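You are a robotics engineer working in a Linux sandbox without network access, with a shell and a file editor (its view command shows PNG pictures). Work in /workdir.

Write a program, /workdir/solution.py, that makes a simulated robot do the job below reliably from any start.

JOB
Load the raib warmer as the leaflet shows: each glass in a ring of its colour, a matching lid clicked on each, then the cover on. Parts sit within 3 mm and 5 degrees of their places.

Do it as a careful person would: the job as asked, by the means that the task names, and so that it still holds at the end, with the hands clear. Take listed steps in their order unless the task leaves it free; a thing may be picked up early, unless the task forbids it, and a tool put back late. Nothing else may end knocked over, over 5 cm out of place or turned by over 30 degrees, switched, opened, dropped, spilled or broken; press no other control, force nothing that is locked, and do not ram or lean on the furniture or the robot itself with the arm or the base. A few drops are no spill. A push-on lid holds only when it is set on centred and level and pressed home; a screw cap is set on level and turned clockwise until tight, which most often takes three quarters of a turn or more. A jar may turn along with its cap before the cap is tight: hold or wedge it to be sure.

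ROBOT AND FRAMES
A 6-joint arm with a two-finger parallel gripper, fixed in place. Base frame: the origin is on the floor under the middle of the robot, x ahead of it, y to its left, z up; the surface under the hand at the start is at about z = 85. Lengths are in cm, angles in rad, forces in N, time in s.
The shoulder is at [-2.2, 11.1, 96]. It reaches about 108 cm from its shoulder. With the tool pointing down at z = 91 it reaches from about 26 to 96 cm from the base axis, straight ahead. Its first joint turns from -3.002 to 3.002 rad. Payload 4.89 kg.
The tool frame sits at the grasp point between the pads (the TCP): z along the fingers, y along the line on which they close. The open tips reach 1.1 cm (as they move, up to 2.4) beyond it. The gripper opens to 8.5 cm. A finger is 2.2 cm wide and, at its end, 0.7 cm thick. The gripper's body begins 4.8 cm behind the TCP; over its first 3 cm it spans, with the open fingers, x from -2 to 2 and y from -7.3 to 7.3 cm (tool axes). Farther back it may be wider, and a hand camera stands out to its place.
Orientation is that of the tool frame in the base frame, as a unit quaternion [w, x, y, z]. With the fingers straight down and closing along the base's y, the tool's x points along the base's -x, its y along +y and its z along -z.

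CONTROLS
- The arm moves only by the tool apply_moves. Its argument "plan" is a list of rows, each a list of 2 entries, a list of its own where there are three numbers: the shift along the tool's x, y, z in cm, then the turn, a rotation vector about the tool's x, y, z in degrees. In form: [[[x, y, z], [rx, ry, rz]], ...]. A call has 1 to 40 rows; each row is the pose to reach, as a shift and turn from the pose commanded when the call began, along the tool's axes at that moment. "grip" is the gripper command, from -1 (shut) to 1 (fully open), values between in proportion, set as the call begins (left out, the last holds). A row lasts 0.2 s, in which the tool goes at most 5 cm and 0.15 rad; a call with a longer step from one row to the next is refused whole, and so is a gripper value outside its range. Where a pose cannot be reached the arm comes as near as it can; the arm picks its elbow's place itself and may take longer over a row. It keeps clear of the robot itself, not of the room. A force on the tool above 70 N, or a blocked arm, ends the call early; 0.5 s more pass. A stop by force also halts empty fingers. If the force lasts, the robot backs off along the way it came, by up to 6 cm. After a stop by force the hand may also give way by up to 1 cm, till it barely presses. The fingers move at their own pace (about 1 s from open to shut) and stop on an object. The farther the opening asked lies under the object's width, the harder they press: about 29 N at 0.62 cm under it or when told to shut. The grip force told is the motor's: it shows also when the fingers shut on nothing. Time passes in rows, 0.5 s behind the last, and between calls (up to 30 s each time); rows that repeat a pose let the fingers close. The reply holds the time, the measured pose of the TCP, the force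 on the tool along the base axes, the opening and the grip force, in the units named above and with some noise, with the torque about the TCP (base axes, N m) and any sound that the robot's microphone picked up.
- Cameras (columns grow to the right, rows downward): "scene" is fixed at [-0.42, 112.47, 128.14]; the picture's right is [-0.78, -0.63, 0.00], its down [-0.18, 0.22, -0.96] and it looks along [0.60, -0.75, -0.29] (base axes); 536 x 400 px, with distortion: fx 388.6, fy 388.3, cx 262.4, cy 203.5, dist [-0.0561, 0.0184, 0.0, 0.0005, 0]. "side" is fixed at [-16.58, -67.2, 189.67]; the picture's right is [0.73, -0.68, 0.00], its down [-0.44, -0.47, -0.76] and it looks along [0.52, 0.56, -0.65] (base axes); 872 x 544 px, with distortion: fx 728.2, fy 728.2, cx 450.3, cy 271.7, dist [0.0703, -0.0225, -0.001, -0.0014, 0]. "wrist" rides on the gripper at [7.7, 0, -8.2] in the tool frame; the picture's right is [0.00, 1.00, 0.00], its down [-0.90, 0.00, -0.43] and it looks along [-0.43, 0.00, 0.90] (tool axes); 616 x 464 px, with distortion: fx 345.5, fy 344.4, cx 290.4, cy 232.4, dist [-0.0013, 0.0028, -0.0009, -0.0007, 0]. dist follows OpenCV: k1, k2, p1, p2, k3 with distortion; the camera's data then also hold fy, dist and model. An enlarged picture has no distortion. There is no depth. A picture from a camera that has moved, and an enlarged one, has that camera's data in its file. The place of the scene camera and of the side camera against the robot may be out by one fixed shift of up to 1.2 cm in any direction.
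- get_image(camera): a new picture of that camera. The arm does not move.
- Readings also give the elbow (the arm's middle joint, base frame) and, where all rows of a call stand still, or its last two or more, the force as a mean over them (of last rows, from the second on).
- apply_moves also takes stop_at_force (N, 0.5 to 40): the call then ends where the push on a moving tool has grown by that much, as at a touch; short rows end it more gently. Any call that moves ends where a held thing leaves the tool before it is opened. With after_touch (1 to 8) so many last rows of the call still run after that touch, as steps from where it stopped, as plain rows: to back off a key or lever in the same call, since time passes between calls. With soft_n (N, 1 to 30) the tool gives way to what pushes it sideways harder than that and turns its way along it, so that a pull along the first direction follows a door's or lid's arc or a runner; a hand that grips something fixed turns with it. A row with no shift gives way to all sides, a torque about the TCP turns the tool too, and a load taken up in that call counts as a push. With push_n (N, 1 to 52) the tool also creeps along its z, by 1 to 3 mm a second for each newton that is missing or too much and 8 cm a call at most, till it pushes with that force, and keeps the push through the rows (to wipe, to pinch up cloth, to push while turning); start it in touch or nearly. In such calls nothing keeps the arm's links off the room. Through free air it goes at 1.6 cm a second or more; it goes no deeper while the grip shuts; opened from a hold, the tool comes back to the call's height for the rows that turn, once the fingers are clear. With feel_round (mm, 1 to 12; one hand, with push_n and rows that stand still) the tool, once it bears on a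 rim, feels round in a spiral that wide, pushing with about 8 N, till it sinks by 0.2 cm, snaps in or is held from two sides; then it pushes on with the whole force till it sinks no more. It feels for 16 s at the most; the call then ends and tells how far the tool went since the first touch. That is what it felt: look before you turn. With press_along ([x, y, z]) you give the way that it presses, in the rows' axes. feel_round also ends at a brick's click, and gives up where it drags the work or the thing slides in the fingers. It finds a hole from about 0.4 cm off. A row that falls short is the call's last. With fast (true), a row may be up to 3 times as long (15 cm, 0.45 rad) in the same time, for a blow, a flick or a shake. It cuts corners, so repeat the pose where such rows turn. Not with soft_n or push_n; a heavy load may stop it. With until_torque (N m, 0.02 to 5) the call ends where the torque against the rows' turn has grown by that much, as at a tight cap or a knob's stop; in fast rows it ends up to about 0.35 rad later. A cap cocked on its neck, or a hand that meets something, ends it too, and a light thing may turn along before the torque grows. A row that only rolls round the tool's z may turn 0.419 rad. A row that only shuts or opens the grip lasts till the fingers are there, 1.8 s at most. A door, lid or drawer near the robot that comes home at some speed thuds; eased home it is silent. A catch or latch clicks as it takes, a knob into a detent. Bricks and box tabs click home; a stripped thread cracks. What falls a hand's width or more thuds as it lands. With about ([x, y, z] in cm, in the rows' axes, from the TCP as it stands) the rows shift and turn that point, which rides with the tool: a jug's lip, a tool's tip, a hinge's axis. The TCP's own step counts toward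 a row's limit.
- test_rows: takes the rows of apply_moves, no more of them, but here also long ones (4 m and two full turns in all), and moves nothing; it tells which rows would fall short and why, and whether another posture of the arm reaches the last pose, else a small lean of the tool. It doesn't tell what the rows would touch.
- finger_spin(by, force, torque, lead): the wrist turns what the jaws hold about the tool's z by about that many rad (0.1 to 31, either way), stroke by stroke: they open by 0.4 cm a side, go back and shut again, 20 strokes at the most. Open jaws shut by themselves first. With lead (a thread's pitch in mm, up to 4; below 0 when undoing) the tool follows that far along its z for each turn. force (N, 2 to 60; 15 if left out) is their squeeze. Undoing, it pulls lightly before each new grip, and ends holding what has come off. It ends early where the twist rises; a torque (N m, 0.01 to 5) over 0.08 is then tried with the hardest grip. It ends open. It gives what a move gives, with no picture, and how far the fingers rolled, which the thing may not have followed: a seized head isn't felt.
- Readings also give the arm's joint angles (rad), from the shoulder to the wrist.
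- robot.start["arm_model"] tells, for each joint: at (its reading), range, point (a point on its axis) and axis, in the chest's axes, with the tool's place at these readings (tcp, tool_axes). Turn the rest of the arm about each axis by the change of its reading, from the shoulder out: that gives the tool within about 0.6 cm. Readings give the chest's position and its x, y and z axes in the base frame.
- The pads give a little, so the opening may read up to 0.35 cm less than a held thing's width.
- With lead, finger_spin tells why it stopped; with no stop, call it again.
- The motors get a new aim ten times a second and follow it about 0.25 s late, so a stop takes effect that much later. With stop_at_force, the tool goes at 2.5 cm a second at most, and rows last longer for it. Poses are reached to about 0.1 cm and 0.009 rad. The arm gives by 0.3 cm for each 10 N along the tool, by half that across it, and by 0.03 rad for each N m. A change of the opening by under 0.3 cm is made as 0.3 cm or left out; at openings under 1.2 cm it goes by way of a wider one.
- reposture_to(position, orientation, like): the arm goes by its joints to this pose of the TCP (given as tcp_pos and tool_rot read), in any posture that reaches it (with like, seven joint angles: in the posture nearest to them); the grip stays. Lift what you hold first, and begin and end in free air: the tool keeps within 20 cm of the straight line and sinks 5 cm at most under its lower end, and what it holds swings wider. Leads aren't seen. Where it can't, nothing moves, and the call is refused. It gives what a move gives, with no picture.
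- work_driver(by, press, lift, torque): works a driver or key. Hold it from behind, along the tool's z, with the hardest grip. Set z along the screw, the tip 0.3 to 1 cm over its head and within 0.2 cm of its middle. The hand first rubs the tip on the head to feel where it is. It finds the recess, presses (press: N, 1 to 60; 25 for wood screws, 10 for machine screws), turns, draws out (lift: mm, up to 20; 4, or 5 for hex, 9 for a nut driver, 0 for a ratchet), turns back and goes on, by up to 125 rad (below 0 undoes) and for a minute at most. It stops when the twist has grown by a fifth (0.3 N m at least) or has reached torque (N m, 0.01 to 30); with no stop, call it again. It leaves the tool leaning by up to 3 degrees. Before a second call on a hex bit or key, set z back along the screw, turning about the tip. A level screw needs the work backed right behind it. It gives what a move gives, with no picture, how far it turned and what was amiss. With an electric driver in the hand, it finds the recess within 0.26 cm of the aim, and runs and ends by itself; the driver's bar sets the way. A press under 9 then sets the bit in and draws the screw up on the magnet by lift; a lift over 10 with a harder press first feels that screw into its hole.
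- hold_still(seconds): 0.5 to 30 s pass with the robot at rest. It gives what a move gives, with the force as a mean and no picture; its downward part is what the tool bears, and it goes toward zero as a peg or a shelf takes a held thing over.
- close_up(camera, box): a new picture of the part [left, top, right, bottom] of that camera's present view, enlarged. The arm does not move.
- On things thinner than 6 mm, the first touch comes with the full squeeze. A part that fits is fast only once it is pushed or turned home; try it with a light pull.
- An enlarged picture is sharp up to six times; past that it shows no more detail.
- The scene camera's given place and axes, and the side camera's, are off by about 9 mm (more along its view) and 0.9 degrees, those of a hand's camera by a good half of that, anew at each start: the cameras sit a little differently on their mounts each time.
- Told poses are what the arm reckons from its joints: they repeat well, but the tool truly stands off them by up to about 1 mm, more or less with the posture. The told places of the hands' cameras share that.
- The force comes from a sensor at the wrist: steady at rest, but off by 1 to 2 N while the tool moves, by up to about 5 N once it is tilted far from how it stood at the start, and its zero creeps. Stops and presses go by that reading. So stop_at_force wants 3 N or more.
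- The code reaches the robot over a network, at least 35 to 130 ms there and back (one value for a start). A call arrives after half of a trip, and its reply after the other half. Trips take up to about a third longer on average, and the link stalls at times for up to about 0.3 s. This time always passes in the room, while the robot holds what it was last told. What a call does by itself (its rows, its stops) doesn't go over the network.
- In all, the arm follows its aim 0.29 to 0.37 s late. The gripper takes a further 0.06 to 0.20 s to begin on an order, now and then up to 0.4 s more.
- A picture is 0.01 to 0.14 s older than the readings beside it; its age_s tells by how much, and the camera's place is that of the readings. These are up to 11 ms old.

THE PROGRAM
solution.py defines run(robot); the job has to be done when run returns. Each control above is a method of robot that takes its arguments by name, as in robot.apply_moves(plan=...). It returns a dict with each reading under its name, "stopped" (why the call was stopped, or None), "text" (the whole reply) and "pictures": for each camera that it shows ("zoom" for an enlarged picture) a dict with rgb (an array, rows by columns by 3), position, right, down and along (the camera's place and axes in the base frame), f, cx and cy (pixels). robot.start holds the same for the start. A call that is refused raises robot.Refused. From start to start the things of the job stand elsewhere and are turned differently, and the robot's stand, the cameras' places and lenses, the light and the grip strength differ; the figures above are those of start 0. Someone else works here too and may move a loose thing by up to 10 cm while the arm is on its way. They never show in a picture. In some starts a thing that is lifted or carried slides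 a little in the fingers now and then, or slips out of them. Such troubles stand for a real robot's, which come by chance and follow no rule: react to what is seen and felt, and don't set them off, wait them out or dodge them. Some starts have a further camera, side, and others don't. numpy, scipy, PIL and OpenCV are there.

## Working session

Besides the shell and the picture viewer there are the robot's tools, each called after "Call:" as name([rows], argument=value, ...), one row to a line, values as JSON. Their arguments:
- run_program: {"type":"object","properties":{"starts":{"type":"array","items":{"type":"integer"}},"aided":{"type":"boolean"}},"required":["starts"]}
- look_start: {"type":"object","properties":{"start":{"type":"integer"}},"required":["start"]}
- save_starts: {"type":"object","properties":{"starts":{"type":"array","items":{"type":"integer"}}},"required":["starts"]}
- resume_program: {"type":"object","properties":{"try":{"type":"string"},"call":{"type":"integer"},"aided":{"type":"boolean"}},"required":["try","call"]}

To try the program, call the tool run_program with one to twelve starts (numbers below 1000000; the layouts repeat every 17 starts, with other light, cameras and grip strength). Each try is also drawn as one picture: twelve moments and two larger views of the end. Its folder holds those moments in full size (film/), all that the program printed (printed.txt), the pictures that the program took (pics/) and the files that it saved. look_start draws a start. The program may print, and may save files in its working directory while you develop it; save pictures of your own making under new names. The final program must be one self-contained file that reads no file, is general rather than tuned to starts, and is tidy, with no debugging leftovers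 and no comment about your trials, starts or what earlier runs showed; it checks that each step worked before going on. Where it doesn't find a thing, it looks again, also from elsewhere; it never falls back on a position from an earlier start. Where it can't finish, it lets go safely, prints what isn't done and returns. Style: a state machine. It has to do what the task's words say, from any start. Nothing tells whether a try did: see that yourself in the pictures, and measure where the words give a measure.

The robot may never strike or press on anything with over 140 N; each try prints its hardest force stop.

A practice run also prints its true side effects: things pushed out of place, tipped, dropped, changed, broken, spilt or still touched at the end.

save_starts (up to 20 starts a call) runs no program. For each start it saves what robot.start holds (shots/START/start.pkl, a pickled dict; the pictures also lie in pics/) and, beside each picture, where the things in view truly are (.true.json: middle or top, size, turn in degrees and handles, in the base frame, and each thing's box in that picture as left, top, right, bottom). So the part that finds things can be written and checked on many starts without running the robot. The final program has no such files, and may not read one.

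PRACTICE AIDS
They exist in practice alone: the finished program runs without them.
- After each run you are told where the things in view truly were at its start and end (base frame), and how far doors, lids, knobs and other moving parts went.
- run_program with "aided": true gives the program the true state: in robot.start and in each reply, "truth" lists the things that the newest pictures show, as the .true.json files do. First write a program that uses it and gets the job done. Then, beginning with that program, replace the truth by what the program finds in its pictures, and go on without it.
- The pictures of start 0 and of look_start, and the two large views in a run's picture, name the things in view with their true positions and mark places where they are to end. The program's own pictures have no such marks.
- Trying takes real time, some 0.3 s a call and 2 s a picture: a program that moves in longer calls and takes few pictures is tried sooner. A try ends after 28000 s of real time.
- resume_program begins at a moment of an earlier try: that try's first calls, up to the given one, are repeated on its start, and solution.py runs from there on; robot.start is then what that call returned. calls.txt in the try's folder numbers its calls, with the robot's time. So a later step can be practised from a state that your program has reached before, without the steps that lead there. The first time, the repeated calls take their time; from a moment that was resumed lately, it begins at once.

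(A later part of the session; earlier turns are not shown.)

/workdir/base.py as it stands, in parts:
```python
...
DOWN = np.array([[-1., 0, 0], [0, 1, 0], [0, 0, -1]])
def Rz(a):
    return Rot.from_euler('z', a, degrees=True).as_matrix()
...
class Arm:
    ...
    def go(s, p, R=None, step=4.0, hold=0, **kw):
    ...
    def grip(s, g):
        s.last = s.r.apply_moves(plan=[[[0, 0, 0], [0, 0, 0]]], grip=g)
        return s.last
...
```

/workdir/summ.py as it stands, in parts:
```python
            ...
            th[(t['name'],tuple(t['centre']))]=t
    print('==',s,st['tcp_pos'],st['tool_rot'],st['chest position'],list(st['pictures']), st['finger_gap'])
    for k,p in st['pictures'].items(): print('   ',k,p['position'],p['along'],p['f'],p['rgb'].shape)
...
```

View /workdir/pics/a.png

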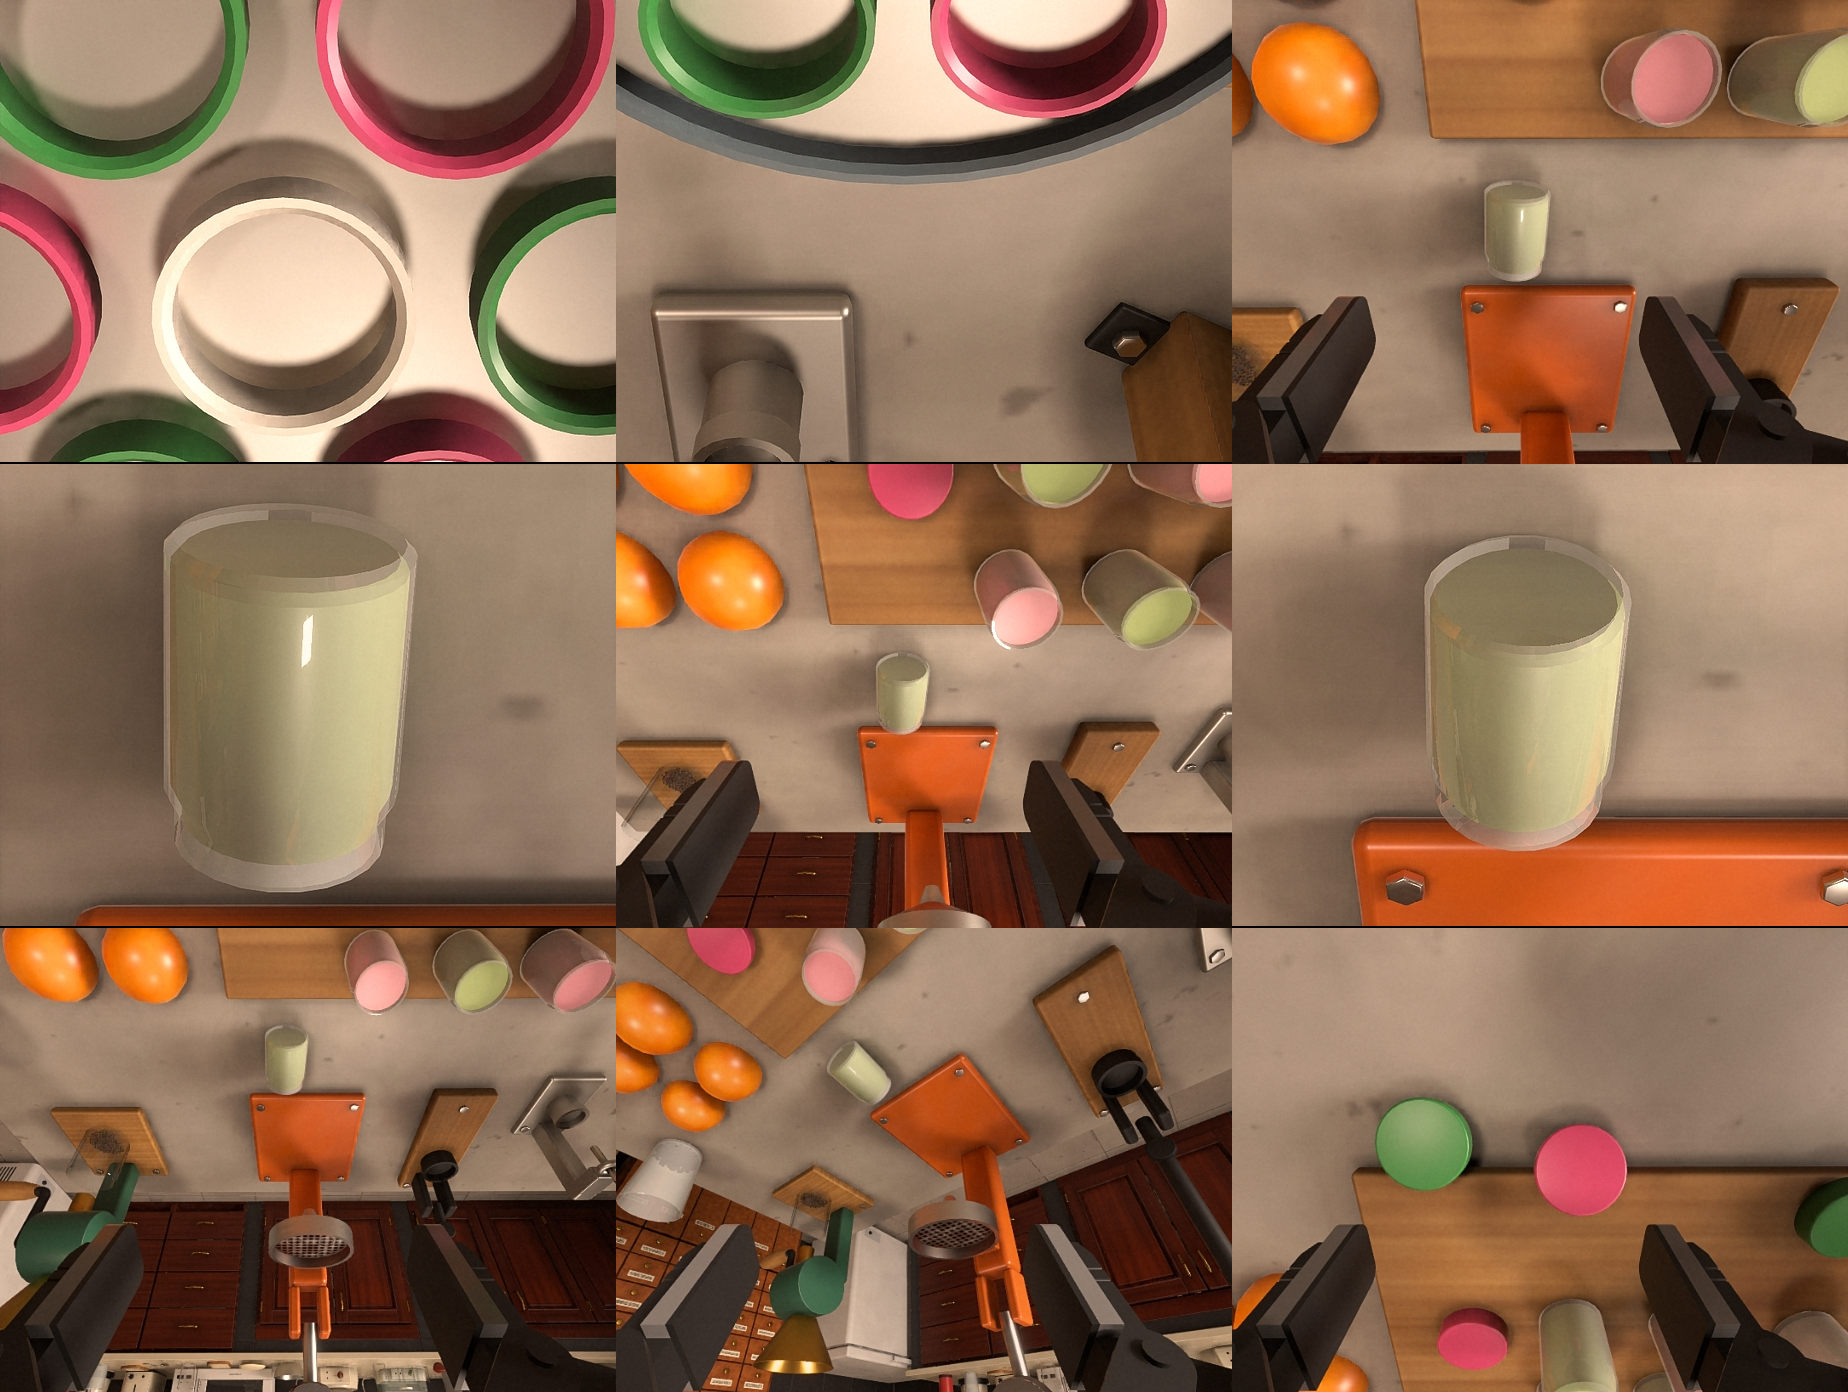

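```bash
cd /workdir; cat > vis0.py <<'E'
import numpy as np, cv2, pickle
from scipy.spatial.transform import Rotation as Rot
from scipy.optimize import least_squares
class View:
    def __init__(s, pic):
        s.rgb = pic['rgb']; s.pos = np.array(pic['position'], float)
        R = np.array([pic['right'], pic['down'], pic['along']], float).T
        u, _, vt = np.linalg.svd(R); s.R = u @ vt
        s.fx = pic['f']; s.fy = pic.get('fy', pic['f']); s.c = np.array([pic['cx'], pic['cy']])
        s.dist = np.array(pic.get('dist', np.zeros(5)), float)
    def pose(s, cal):
        return s.pos + s.R @ cal[:3], s.R @ cv2.Rodrigues(np.array(cal[3:6]))[0]
    def project(s, P, cal):
        p, R = s.pose(cal); q = (P - p) @ R
        x, y = q[..., 0] / q[..., 2], q[..., 1] / q[..., 2]
        k1, k2, p1, p2, k3 = s.dist; r2 = x * x + y * y; k = 1 + r2 * (k1 + r2 * (k2 + r2 * k3))
        return np.stack([s.fx * (x * k + 2 * p1 * x * y + p2 * (r2 + 2 * x * x)), s.fy * (y * k + p1 * (r2 + 2 * y * y) + 2 * p2 * x * y)], -1) + s.c
    def ray(s, uv, cal):
        p, R = s.pose(cal)
        K=np.array([[s.fx,0,s.c[0]],[0,s.fy,s.c[1]],[0,0,1]])
        n=cv2.undistortPoints(np.array(uv,float).reshape(-1,1,2),K,s.dist).reshape(-1,2)
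        return p, np.c_[n,np.ones(len(n))] @ R.T
    def onplane(s, uv, z, cal):
        p,d=s.ray(uv,cal); return p+d*((z-p[2])/d[:,2:3])
def circ(n=72):
    a = np.arange(n) * 2 * np.pi / n
    return np.c_[np.cos(a), np.sin(a), 0 * a]
def hull_samples(uv, n):
    idx = cv2.convexHull(uv.astype(np.float32), returnPoints=False)[:, 0]
    a, b = idx, np.roll(idx, -1)
    e = uv[b] - uv[a]; L = np.linalg.norm(e, axis=1); cum = np.r_[0, np.cumsum(L)]
    t = (np.arange(n) + .5) / n * cum[-1]; k = np.searchsorted(cum, t) - 1
    w = (t - cum[k]) / L[k]; nrm = np.c_[e[k, 1], -e[k, 0]] / L[k, None]
    p = uv[a[k]] * (1 - w[:, None]) + uv[b[k]] * w[:, None]
    if np.sum(nrm * (p - p.mean(0))) < 0: nrm = -nrm
    return a[k], b[k], w, nrm
def edge_search(m, p, nrm, reach):
    t = np.arange(-reach - 1, reach + 1.01, 0.5)
    q = (p[:, None] + t[None, :, None] * nrm[:, None]).astype(np.float32)
    prof = cv2.remap(m, q[..., 0], q[..., 1], cv2.INTER_LINEAR, borderMode=cv2.BORDER_CONSTANT, borderValue=np.nan)
    g = np.nan_to_num(prof[:, :-4] - prof[:, 4:], nan=-9); tt = t[2:-2]
    k = np.clip(g.argmax(1), 1, g.shape[1] - 2); i = np.arange(len(p))
    a, b, c = g[i, k - 1], g[i, k], g[i, k + 1]
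    d = np.clip(0.5 * (a - c) / np.minimum(a - 2 * b + c, -1e-6), -1, 1)
    return tt[k] + 0.5 * d, b
E
cat > ba0.py <<'E'
from vis0 import *
import sys
L=pickle.load(open('runs/004_start10/log.pkl','rb'))
V=[View(o['pictures']['wrist']) for t,o in L if t=='warmer']
for v in V:
    f=cv2.GaussianBlur(v.rgb.astype(np.float32),(0,0),0.6)+6
    l=np.log(f); v.m=l[...,0]-l[...,1]
C=circ()
def ring_pts(x,k):
    cx,cy,zt,phi,d,ro,h=x[6:13]
    c=np.array([cx+d*np.cos(phi+k*np.pi/3),cy+d*np.sin(phi+k*np.pi/3),zt])
    return np.vstack([c+ro*C,c+ro*C-[0,0,h]])
def solve(V,x0,free):
    x=x0.copy()
    for reach in (14,10,6,4,3,2,2):
        obs=[]
        for v in V:
            for k in range(6):
                P=ring_pts(x,k); uv=v.project(P,x[:6]); a,b,w,n=hull_samples(uv,60)
                p=uv[a]*(1-w[:,None])+uv[b]*w[:,None]
                o,s=edge_search(v.m*(1 if k%2 else -1),p,n,reach)
                ok=s>0.15
                obs.append((v,k,a[ok],b[ok],w[ok],n[ok],(p+o[:,None]*n)[ok]))
        def res(y):
            xx=x.copy(); xx[free]=y; r=[]
            for v,k,a,b,w,n,t in obs:
                uv=v.project(ring_pts(xx,k),xx[:6]); r.append(np.sum((uv[a]*(1-w[:,None])+uv[b]*w[:,None]-t)*n,1))
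            return np.concatenate(r)
        r=least_squares(res,x[free],loss='cauchy',f_scale=max(.4,reach/6),x_scale='jac'); x[free]=r.x
    print(np.round(x[:3],3),np.round(np.degrees(x[3:6]),3),np.round(x[6:],3),'med res',np.median(np.abs(r.fun)).round(3),len(r.fun))
    return x
x0=np.array([0,0,0,0,0,0,69.2,21.5,90.8,np.radians(90),6.8,2.8,1.6])
x=solve(V,x0,list(range(13)))
for sub in ([0,2,3,5],[1,3,5],[0,1,2,4],[0,2,4,6,7,8],[3,5,6]):
    solve([V[i] for i in sub],x,list(range(10)))
np.save('x004.npy',x)
ims=[]
for v in V[:6]:
    im=cv2.resize(v.rgb[:,:,::-1],None,fx=1,fy=1).copy()
    for k in range(6):
        for p in v.project(ring_pts(x,k),x[:6])[::3]: cv2.circle(im,tuple(np.round(p).astype(int)),0,(255,255,0))
    ims.append(im)
cv2.imwrite('pics/a.png',np.vstack([np.hstack(ims[:3]),np.hstack(ims[3:])]))
E
time python3 ba0.py
```

```text
[0.45  0.169 0.752] [-0.193  0.187  0.251] [69.166 21.619 90.736  1.568  6.928  2.793  1.329] med res 0.357 3209
[0.724 0.089 0.945] [-0.296 -0.456  1.784] [69.176 21.628 90.554  1.539  6.928  2.793  1.329] med res 0.334 1432
[0.449 0.091 0.626] [-0.414  0.187 -0.335] [69.185 21.628 90.884  1.578  6.928  2.793  1.329] med res 0.371 1070
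[0.569 0.241 0.752] [-0.027 -0.094  0.423] [69.165 21.611 90.726  1.564  6.928  2.793  1.329] med res 0.315 1438
[0.432 0.163 0.752] [-0.201  0.215  0.24 ] [69.164 21.611 90.728  1.568  6.928  2.793  1.329] med res 0.338 2137
[0.573 0.15  0.816] [-0.195 -0.112  0.853] [69.181 21.631 90.685  1.556  6.928  2.793  1.329] med res 0.396 1066
real	0m6.696s
user	0m12.209s
sys	0m0.196s
```

View /workdir/pics/a.png

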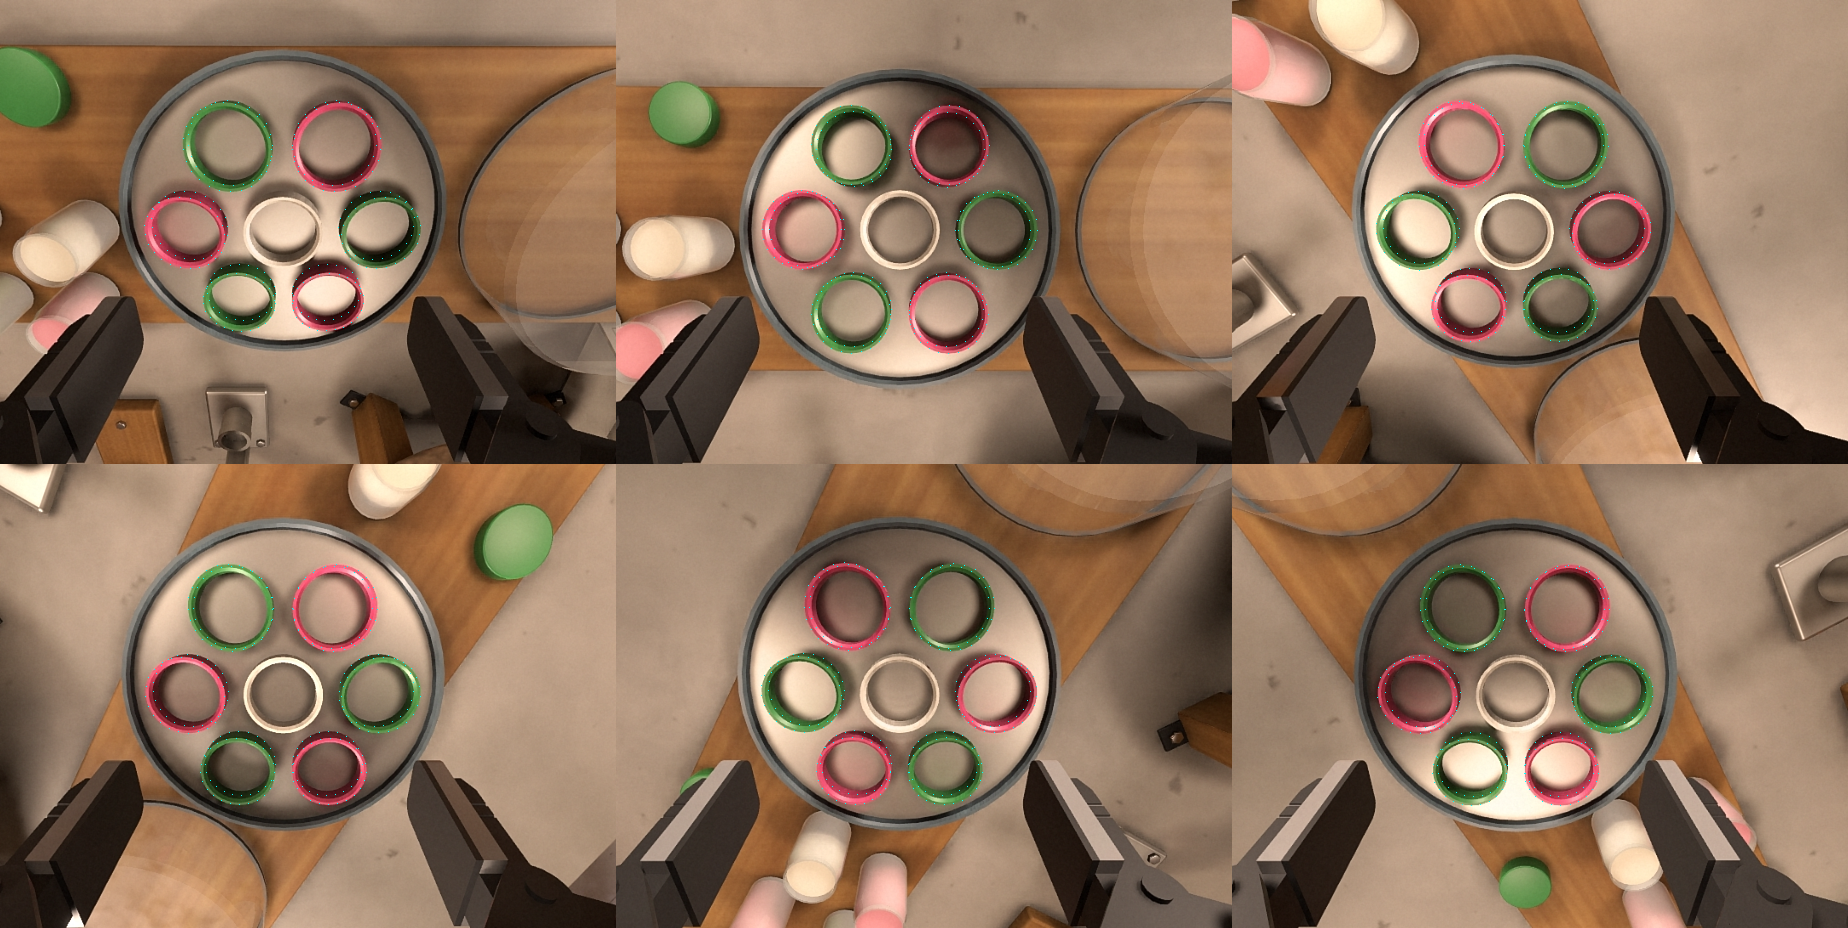

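```bash
cd /workdir; cat >> base.py <<'E'
LOG=[]
def snap(robot, tag, box=None, cam='wrist'):
    o = robot.get_image(camera=cam) if box is None else robot.close_up(camera=cam, box=box)
    LOG.append((tag, dict(o)))
    return o
def say(tag,o):
    t=o['text'].split('\n')
    extra=[l for l in t if not l.startswith(('clock','tcp_pos','tool_rot','force','ft_t','finger_gap','gripper_f','joint','elbow','chest'))]
    print(tag, o['tcp_pos'], o['tool_rot'], 'F',o['force'],'T',o['ft_torque'],'gap',o['finger_gap'],o['gripper_force'], extra)
def G(gap): return float(np.clip(gap/8.5*2-1,-1,1))
def truth(o,name,near):
    c=[t for t in o['truth'] if name in t['name']]
    t=min(c,key=lambda t:np.linalg.norm(np.array(t['centre'][:2])-near[:2]))
    return t['name'],t['centre'],t['tilt'],t['foot_top_z']
def side_zoom(robot,tag,P,half=14,cam='side'):
    p=robot.start['pictures'][cam]; q=np.array(P)-p['position']; z=q@p['along']
    u=p['cx']+p['f']*(q@p['right'])/z; v=p['cy']+p['f']*(q@p['down'])/z; h=p['f']*half/z
    H,W=p['rgb'].shape[:2]
    return snap(robot,tag,[int(max(0,u-h*1.5)),int(max(0,v-h)),int(min(W,u+h*1.5)),int(min(H,v+h))],cam)
E
cat base.py > solution.py; cat >> solution.py <<'E'
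def run(robot):
    a = Arm(robot)
    W = np.array([69.2, 21.5])
    def ring(deg): return W+6.95*np.array([np.cos(np.radians(deg)),np.sin(np.radians(deg))])
    for name,src,dst,yaw0,yaw1 in (('white raib',[70.5,5.4],W,45,30),('pink raib',[69.2,-4],ring(270),45,0),('green raib',[69.2,-12],ring(210),45,30)):
        R=Rz(yaw0)@DOWN
        a.go([*src,102],R,grip=G(6.4))
        a.go([*src,95.5],R); snap(robot,'pre')
        say('down',a.go([*src,91.4],R,step=0.5,stop_at_force=8))
        say('grip',a.grip(-1))
        a.go([*src,103],R); snap(robot,'held')
        R=Rz(yaw1)@DOWN
        a.go([*dst,103],R); a.go([*dst,97],R); snap(robot,'over'); side_zoom(robot,'side',[*dst,100])
        say('in',a.go([*dst,92],R,step=0.3,stop_at_force=6))
        say('open',a.grip(G(5.6)))
        a.go([*dst,103],R); o=snap(robot,'after'); print(truth(o,name,dst))
    for name,src,dst,yaw0,yaw1,off in (('pink lid',[70.5,-19],ring(270),0,0,0),('green lid',[59.9,3.9],ring(210),0,30,0.2)):
        R=Rz(yaw0)@DOWN
        a.go([*src,103],R,grip=G(6.2))
        a.go([*src,91.5],R); snap(robot,'pre')
        say('down',a.go([*src,88.5],R,step=0.5,stop_at_force=8))
        say('grip',a.grip(-1))
        a.go([*src,103],R); snap(robot,'held')
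        R=Rz(yaw1)@DOWN
        dst=dst+[off,0]
        a.go([*dst,103],R); a.go([*dst,98.5],R); o=snap(robot,'over'); print(truth(o,name,dst))
        say('touch',a.go([*dst,95],R,step=0.15,stop_at_force=4)); o=snap(robot,'touch'); print(truth(o,name,dst)); side_zoom(robot,'side',[*dst,96],7)
        for k in range(8):
            say('push',a.go(a.p-[0,0,0.15],R))
            if a.last['force'][2]>35: break
        o=snap(robot,'pushed'); print(truth(o,name,dst))
        say('up',a.go(a.p+[0,0,1.0],R)); print(truth(a.last,name,dst), truth(a.last,'glass',dst))
        say('open',a.grip(G(6.0)))
        a.go([*dst,103],R); o=snap(robot,'after'); print(truth(o,name,dst))
    src=[69.2,47.0]; R=DOWN
    a.go([*src,106],R,grip=G(6)); snap(robot,'precover'); a.go([*src,100],R); snap(robot,'precover'); side_zoom(robot,'side',[*src,96],6)
    say('down',a.go([*src,96.5],R,step=0.5,stop_at_force=8))
    say('grip',a.grip(-1))
    say('up',a.go([*src,108],R)); snap(robot,'held')
    a.go([*W,108],R); snap(robot,'over'); a.go([*W,102],R); o=snap(robot,'over'); print(truth(o,'cover',W))
    say('in',a.go([*W,98],R,step=0.3,stop_at_force=6))
    say('open',a.grip(G(6)))
    a.go([*W,110],R); o=snap(robot,'after'); print(truth(o,'cover',W)); side_zoom(robot,'side',[*W,92],10)
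    pickle.dump(LOG, open('log.pkl','wb'))
E
cat > mont.py <<'E'
import pickle, cv2, numpy as np, sys, glob
d=glob.glob(f'/workdir/runs/{sys.argv[1]}_*')[0]
L=pickle.load(open(d+'/log.pkl','rb'))
if len(sys.argv)==2: print(list(enumerate(t for t,_ in L))); sys.exit()
idx=[int(a) for a in sys.argv[2:]]
def pad(i,t):
    s=min(616/i.shape[1],464/i.shape[0]); i=cv2.resize(i,None,fx=s,fy=s,interpolation=cv2.INTER_AREA) if s<1 else i
    o=np.zeros((464,616,3),np.uint8); o[:i.shape[0],:i.shape[1]]=i[:464,:616]; cv2.putText(o,t,(5,20),0,0.6,(0,255,255),1); return o
ims=[pad(np.ascontiguousarray(list(L[k][1]['pictures'].values())[0]['rgb'][:,:,::-1]),f'{k} {L[k][0]}') for k in idx]
n=3 if len(ims)>4 else 2
while len(ims)%n: ims.append(ims[0]*0)
cv2.imwrite('/workdir/pics/a.png',np.vstack([np.hstack(ims[k:k+n]) for k in range(0,len(ims),n)]))
E
```

```text
(no output)
```

Call:
run_program(starts=[10], aided=true)

```text
start 10: the program ran to its end; ended at 132 s after 115 calls; force stops 0; side effects: none; picture: runs/005_start10/film.png
truly, at the start (base frame, cm): raib warmer middle [69.2, 21.5, 88.5], turned -90.0 degrees; white raib glass middle [70.5, 5.4, 89.3], turned -34.0 degrees; pink raib glass middle [77.4, 4.0, 89.3], turned -90.0 degrees; green raib glass middle [77.4, -4.0, 89.3], turned -90.0 degrees; pink raib glass middle [69.2, -4.0, 89.3], turned -90.0 degrees; green raib glass middle [69.2, -12.0, 89.3], turned -90.0 degrees; pink raib glass middle [77.4, -12.0, 89.3], turned -90.0 degrees; green raib glass middle [87.5, -19.7, 87.3], turned -93.0 degrees; warmer cover middle [69.2, 47.0, 91.2], turned -90.0 degrees; white lid middle [61.1, 70.4, 86.3], turned -164.0 degrees; pink lid middle [72.7, 74.6, 85.6], turned -116.0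 degrees; green lid middle [74.8, 62.5, 86.8], turned 74.0 degrees; pink lid middle [56.7, -12.3, 86.7], turned 40.0 degrees; green lid middle [59.9, 3.9, 86.8], turned -99.0 degrees; pink lid middle [70.5, -19.0, 86.8], turned 153.0 degrees; green lid middle [55.2, -20.8, 86.3], turned 166.0 degrees
truly, at the end (base frame, cm): raib warmer middle [69.2, 21.5, 88.5], turned -90.0 degrees; white raib glass middle [69.2, 21.5, 92.5], turned -49.0 degrees; pink raib glass middle [77.4, 4.0, 89.3], turned -90.0 degrees; green raib glass middle [77.4, -4.0, 89.3], turned -90.0 degrees; pink raib glass middle [69.2, 14.5, 92.5], turned -135.0 degrees; green raib glass middle [63.3, 18.0, 92.5], turned -105.0 degrees; pink raib glass middle [77.4, -12.0, 89.3], turned -90.0 degrees; green raib glass middle [87.5, -19.7, 87.3], turned -93.0 degrees; warmer cover middle [69.3, 21.5, 94.4], turned -90.0 degrees; white lid middle [61.1, 70.4, 86.3], turned -164.0 degrees; pink lid middle [72.7, 74.6, 85.6], turned -116.0 degrees; green lid middle [74.8, 62.5, 86.8], turned 74.0 degrees; pink lid middle [56.7, -12.3, 86.7], turned 40.0 degrees; green lid middle [63.3, 18.0, 95.6], turned -70.0 degrees; pink lid middle [69.2, 14.5, 95.6], turned 153.0 degrees; green lid middle [55.2, -20.8, 86.3], turned 166.0 degrees
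1.8 ["stopped in row 7: the force on the tool changed by as much as was asked; the commanded pose now lies on the row's line, as far along as the tool got"]
('green lid', [63.4, 18.0, 96.2], 0, [95.5, 96.8])
push [63.33, 18.05, 97.69] [-0.004, -0.258, 0.966, -0.001] F [-0.7, -0.5, 0.6] T [0.07, 0.01, 0.03] gap 4.96 31.7 []
push [63.32, 18.05, 97.47] [-0.003, -0.258, 0.966, -0.001] F [-0.7, -0.1, 0.3] T [0.06, -0.03, 0.05] gap 4.96 32.4 []
push [63.31, 18.06, 97.34] [-0.003, -0.258, 0.966, -0.001] F [-0.5, -0.2, -0.1] T [0.05, -0.02, 0.04] gap 4.96 31.7 []
push [63.33, 18.05, 97.22] [-0.003, -0.258, 0.966, -0.001] F [-0.4, -0.3, -0.3] T [0.08, 0.01, 0.04] gap 4.96 32.6 []
push [63.33, 18.05, 97.19] [-0.002, -0.258, 0.966, 0.0] F [-0.8, -0.5, 3.2] T [0.08, -0.01, 0.04] gap 4.96 31.9 []
push [63.33, 18.05, 97.18] [-0.002, -0.258, 0.966, 0.0] F [-1.5, -0.7, 6.3] T [0.1, 0.01, 0.03] gap 4.96 31.8 []
push [63.34, 18.06, 97.17] [-0.001, -0.258, 0.966, -0.001] F [-1.7, -0.7, 8.4] T [0.1, 0.0, 0.04] gap 4.96 32.1 []
push [63.35, 18.06, 97.17] [-0.001, -0.258, 0.966, -0.001] F [-2.4, -0.7, 12.5] T [0.1, 0.03, 0.03] gap 4.96 32.1 []
('green lid', [63.3, 18.0, 95.6], 0, [94.9, 96.2])
up [63.33, 18.06, 97.56] [-0.002, -0.258, 0.966, -0.001] F [-0.1, -0.6, -0.3] T [0.11, -0.03, 0.01] gap 4.96 32.3 []
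('green lid', [63.3, 18.0, 96.0], 0, [95.3, 96.6]) ('green raib glass', [63.3, 18.0, 92.5], 0, [89.4, 95.6])
open [63.34, 18.06, 97.57] [-0.002, -0.258, 0.966, -0.001] F [0.0, -0.8, -0.2] T [0.13, -0.01, 0.0] gap 6.0 0.0 ['mean force: [-0.04, -0.65, -0.27]']
('green lid', [63.3, 18.0, 95.6], 0, [94.9, 96.2])
down [69.22, 46.99, 96.48] [-0.003, -0.001, 1.0, 0.0] F [0.2, -0.2, 0.1] T [0.03, 0.04, 0.0] gap 6.0 0.0 []
grip [69.21, 46.99, 96.51] [-0.003, -0.001, 1.0, 0.001] F [-0.6, -0.9, 0.6] T [0.14, -0.03, 0.02] gap 3.36 32.7 ['mean force: [0.09, -0.41, 0.26]']
up [69.2, 47.01, 107.98] [-0.003, -0.001, 1.0, 0.0] F [-0.4, -0.5, -2.2] T [0.09, -0.08, -0.01] gap 3.36 32.8 []
('warmer cover', [69.2, 21.5, 96.7], 0, [91.7, 101.8])
in [69.25, 21.51, 99.72] [-0.002, -0.001, 1.0, 0.0] F [0.2, -0.4, -2.0] T [0.09, 0.0, 0.04] gap 3.36 33.5 ["stopped in row 11: the force on the tool changed by as much as was asked; the commanded pose now lies on the row's line, as far along as the tool got"]
open [69.25, 21.51, 99.73] [-0.002, -0.001, 1.0, 0.0] F [0.1, -0.2, -0.2] T [0.05, 0.0, 0.05] gap 6.04 0.1 ['mean force: [0.15, -0.19, -0.57]']
('warmer cover', [69.3, 21.5, 94.4], 0, [89.4, 99.5])
```

```bash
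cd /workdir; d=$(ls -d runs/* | tail -1); echo $d; cut -c1-420 $d/printed.txt; python3 mont.py ${d:5:3}
```

```text
runs/005_start10
down [70.47, 5.44, 91.43] [0.0, -0.383, 0.924, 0.0] F [0.0, -0.3, -0.2] T [0.08, -0.03, 0.01] gap 6.44 0.0 []
grip [70.47, 5.44, 91.45] [0.0, -0.383, 0.924, 0.0] F [-0.5, -0.3, 2.2] T [0.1, -0.04, 0.0] gap 4.52 32.4 ['mean force: [-0.21, -0.29, 1.18]']
in [69.21, 21.51, 95.14] [0.0, -0.258, 0.966, -0.001] F [0.3, -0.3, -0.1] T [0.11, 0.0, 0.02] gap 4.52 32.5 ["stopped in row 9: the force on the tool changed by as much as was asked; the commanded pose now lies on the row's line, as far along as the tool got"]
open [69.21, 21.51, 95.14] [0.0, -0.258, 0.966, -0.001] F [0.2, -0.3, -0.2] T [0.07, 0.01, 0.02] gap 5.64 0.1 ['mean force: [0.17, -0.31, -0.15]']
('white raib glass', [69.2, 21.5, 92.5], 0, [89.4, 95.6])
down [69.24, -4.02, 91.32] [0.0, -0.381, 0.925, 0.002] F [0.0, -0.2, 0.1] T [0.06, -0.01, 0.03] gap 6.44 0.0 []
grip [69.24, -4.01, 91.36] [0.0, -0.383, 0.924, 0.001] F [0.4, -0.1, 0.0] T [0.02, 0.03, 0.02] gap 4.6 32.3 ['mean force: [0.21, -0.13, 0.07]']
in [69.19, 14.54, 94.54] [0.0, -0.002, 1.0, 0.002] F [0.2, 0.0, 0.2] T [0.01, 0.0, 0.0] gap 4.6 32.1 ["stopped in row 11: the force on the tool changed by as much as was asked; the commanded pose now lies on the row's line, as far along as the tool got"]
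open [69.19, 14.54, 94.55] [0.0, -0.002, 1.0, 0.002] F [0.4, -0.1, 0.0] T [0.03, 0.05, 0.01] gap 5.6 0.0 ['mean force: [0.29, 0.02, 0.04]']
('pink raib glass', [69.1, 14.5, 92.5], 0, [89.4, 95.6])
down [69.14, -11.99, 91.44] [0.0, -0.382, 0.924, -0.002] F [0.1, -0.1, 0.0] T [0.05, -0.02, 0.03] gap 6.4 0.1 []
grip [69.14, -11.99, 91.46] [0.001, -0.382, 0.924, -0.001] F [0.3, -0.3, 0.0] T [0.07, 0.03, 0.03] gap 4.6 31.9 ['mean force: [0.13, -0.23, 0.15]']
in [63.18, 18.02, 94.67] [0.0, -0.258, 0.966, -0.001] F [0.8, 0.4, 0.0] T [-0.04, 0.04, 0.02] gap 4.6 32.3 ["stopped in row 11: the force on the tool changed by as much as was asked; the commanded pose now lies on the row's line, as far along as the tool got"]
open [63.18, 18.02, 94.67] [0.0, -0.258, 0.966, -0.001] F [0.1, -0.1, 0.0] T [0.06, 0.01, 0.01] gap 5.6 0.0 ['mean force: [0.39, 0.18, 0.06]']
('green raib glass', [63.2, 18.0, 92.5], 0, [89.4, 95.6])
down [70.47, -18.99, 88.51] [-0.001, 0.0, 1.0, 0.002] F [0.2, -0.3, 0.1] T [0.04, 0.04, 0.0] gap 6.19 0.1 []
grip [70.47, -18.99, 88.52] [0.0, 0.0, 1.0, 0.002] F [0.1, -0.2, 0.1] T [0.04, 0.02, 0.01] gap 4.96 31.7 ['mean force: [0.12, -0.16, 0.11]']
('pink lid', [69.3, 14.5, 96.8], 0, [96.1, 97.5])
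touch [69.23, 14.55, 97.76] [-0.001, 0.0, 1.0, 0.0] F [0.2, -0.9, -0.7] T [0.18, 0.0, 0.01] gap 4.96 32.4 ["stopped in row 8: the force on the tool changed by as much as was asked; the commanded pose now lies on the row's line, as far along as the tool got"]
('pink lid', [69.2, 14.5, 96.1], 0, [95.4, 96.8])
push [69.22, 14.55, 97.55] [-0.001, 0.0, 1.0, 0.0] F [0.1, -0.8, -0.5] T [0.15, -0.02, 0.01] gap 4.96 32.3 []
push [69.18, 14.53, 97.45] [-0.001, 0.0, 1.0, 0.0] F [-0.5, -0.6, -0.6] T [0.11, -0.02, -0.01] gap 4.96 32.3 []
push [69.17, 14.55, 97.33] [-0.001, 0.0, 1.0, 0.0] F [-0.3, -0.6, -0.3] T [0.1, 0.02, 0.0] gap 4.96 32.2 []
push [69.19, 14.55, 97.23] [0.0, 0.0, 1.0, 0.0] F [-0.1, -0.3, 2.2] T [0.07, 0.06, 0.01] gap 4.96 32.4 []
push [69.19, 14.55, 97.23] [0.0, 0.0, 1.0, 0.0] F [-0.4, -0.5, 4.2] T [0.09, 0.05, 0.01] gap 4.96 32.3 []
push [69.2, 14.55, 97.22] [0.001, 0.0, 1.0, 0.0] F [-1.1, -0.2, 8.3] T [0.06, 0.07, 0.0] gap 4.96 32.5 []
push [69.2, 14.55, 97.22] [0.001, 0.0, 1.0, 0.0] F [-1.4, -0.5, 10.5] T [0.09, 0.1, 0.01] gap 4.96 32.4 []
push [69.21, 14.55, 97.21] [0.001, 0.0, 1.0, 0.0] F [-2.2, -0.6, 14.4] T [0.11, 0.11, 0.01] gap 4.96 32.7 []
('pink lid', [69.2, 14.5, 95.6], 0, [94.9, 96.2])
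up [69.21, 14.54, 97.52] [-0.001, 0.0, 1.0, 0.0] F [0.4, -0.2, -0.5] T [0.03, 0.02, 0.0] gap 4.96 32.2 []
('pink lid', [69.2, 14.5, 95.9], 0, [95.2, 96.5]) ('pink raib glass', [69.2, 14.5, 92.5], 0, [89.4, 95.6])
open [69.21, 14.54, 97.53] [-0.001, 0.0, 1.0, 0.0] F [0.2, -0.3, -0.6] T [0.05, 0.0, -0.01] gap 5.97 0.1 ['mean force: [0.37, -0.25, -0.48]']
('pink lid', [69.1, 14.5, 95.6], 0, [94.9, 96.2])
down [59.9, 3.91, 88.43] [-0.001, 0.0, 1.0, 0.0] F [0.4, -0.5, 0.1] T [0.08, 0.01, 0.02] gap 6.29 0.0 []
grip [59.9, 3.92, 88.45] [-0.001, 0.0, 1.0, 0.0] F [0.4, -0.4, 0.1] T [0.06, 0.02, 0.03] gap 4.96 32.6 ['mean force: [0.24, -0.39, 0.14]']
('green lid', [63.4, 18.0, 96.9], 0, [96.2, 97.5])
touch [63.33, 18.05, 97.76] [0.002, -0.258, 0.966, 0.0] F [-0.2, -0.1, -0.3] T [0.05, 0.0, 0.03] gap 4.96 31.8 ["stopped in row 7: the force on the tool changed by as much as was asked; the commanded pose now lies on the row's line, as far along as the tool got"]
('green lid', [63.4, 18.0, 96.2], 0, [95.5, 96.8])
push [63.33, 18.05, 97.69] [-0.004, -0.258, 0.966, -0.001] F [-0.7, -0.5, 0.6] T [0.07, 0.01, 0.03] gap 4.96 31.7 []
push [63.32, 18.05, 97.47] [-0.003, -0.258, 0.966, -0.001] F [-0.7, -0.1, 0.3] T [0.06, -0.03, 0.05] gap 4.96 32.4 []
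push [63.31, 18.06, 97.34] [-0.003, -0.258, 0.966, -0.001] F [-0.5, -0.2, -0.1] T [0.05, -0.02, 0.04] gap 4.96 31.7 []
push [63.33, 18.05, 97.22] [-0.003, -0.258, 0.966, -0.001] F [-0.4, -0.3, -0.3] T [0.08, 0.01, 0.04] gap 4.96 32.6 []
push [63.33, 18.05, 97.19] [-0.002, -0.258, 0.966, 0.0] F [-0.8, -0.5, 3.2] T [0.08, -0.01, 0.04] gap 4.96 31.9 []
push [63.33, 18.05, 97.18] [-0.002, -0.258, 0.966, 0.0] F [-1.5, -0.7, 6.3] T [0.1, 0.01, 0.03] gap 4.96 31.8 []
push [63.34, 18.06, 97.17] [-0.001, -0.258, 0.966, -0.001] F [-1.7, -0.7, 8.4] T [0.1, 0.0, 0.04] gap 4.96 32.1 []
push [63.35, 18.06, 97.17] [-0.001, -0.258, 0.966, -0.001] F [-2.4, -0.7, 12.5] T [0.1, 0.03, 0.03] gap 4.96 32.1 []
('green lid', [63.3, 18.0, 95.6], 0, [94.9, 96.2])
up [63.33, 18.06, 97.56] [-0.002, -0.258, 0.966, -0.001] F [-0.1, -0.6, -0.3] T [0.11, -0.03, 0.01] gap 4.96 32.3 []
('green lid', [63.3, 18.0, 96.0], 0, [95.3, 96.6]) ('green raib glass', [63.3, 18.0, 92.5], 0, [89.4, 95.6])
open [63.34, 18.06, 97.57] [-0.002, -0.258, 0.966, -0.001] F [0.0, -0.8, -0.2] T [0.13, -0.01, 0.0] gap 6.0 0.0 ['mean force: [-0.04, -0.65, -0.27]']
('green lid', [63.3, 18.0, 95.6], 0, [94.9, 96.2])
down [69.22, 46.99, 96.48] [-0.003, -0.001, 1.0, 0.0] F [0.2, -0.2, 0.1] T [0.03, 0.04, 0.0] gap 6.0 0.0 []
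grip [69.21, 46.99, 96.51] [-0.003, -0.001, 1.0, 0.001] F [-0.6, -0.9, 0.6] T [0.14, -0.03, 0.02] gap 3.36 32.7 ['mean force: [0.09, -0.41, 0.26]']
up [69.2, 47.01, 107.98] [-0.003, -0.001, 1.0, 0.0] F [-0.4, -0.5, -2.2] T [0.09, -0.08, -0.01] gap 3.36 32.8 []
('warmer cover', [69.2, 21.5, 96.7], 0, [91.7, 101.8])
in [69.25, 21.51, 99.72] [-0.002, -0.001, 1.0, 0.0] F [0.2, -0.4, -2.0] T [0.09, 0.0, 0.04] gap 3.36 33.5 ["stopped in row 11: the force on the tool changed by as much as was asked; the commanded pose now lies on the row's line, as far along as the tool got"]
open [69.25, 21.51, 99.73] [-0.002, -0.001, 1.0, 0.0] F [0.1, -0.2, -0.2] T [0.05, 0.0, 0.05] gap 6.04 0.1 ['mean force: [0.15, -0.19, -0.57]']
('warmer cover', [69.3, 21.5, 94.4], 0, [89.4, 99.5])
[(0, 'pre'), (1, 'held'), (2, 'over'), (3, 'side'), (4, 'after'), (5, 'pre'), (6, 'held'), (7, 'over'), (8, 'side'), (9, 'after'), (10, 'pre'), (11, 'held'), (12, 'over'), (13, 'side'), (14, 'after'), (15, 'pre'), (16, 'held'), (17, 'over'), (18, 'touch'), (19, 'side'), (20, 'pushed'), (21, 'after'), (22, 'pre'), (23, 'held'), (24, 'over'), (25, 'touch'), (26, 'side'), (27, 'pushed'), (28, 'after'), (29, 'precover'), (30, 'precover'), (31, 'side'), (32, 'held'), (33, 'over'), (34, 'over'), (35, 'after'), (36, 'side')]
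```

```bash
cd /workdir; python3 mont.py 005 0 1 2 3 9 15 16 17 19 29 33 36
```

```text
(no output)
```

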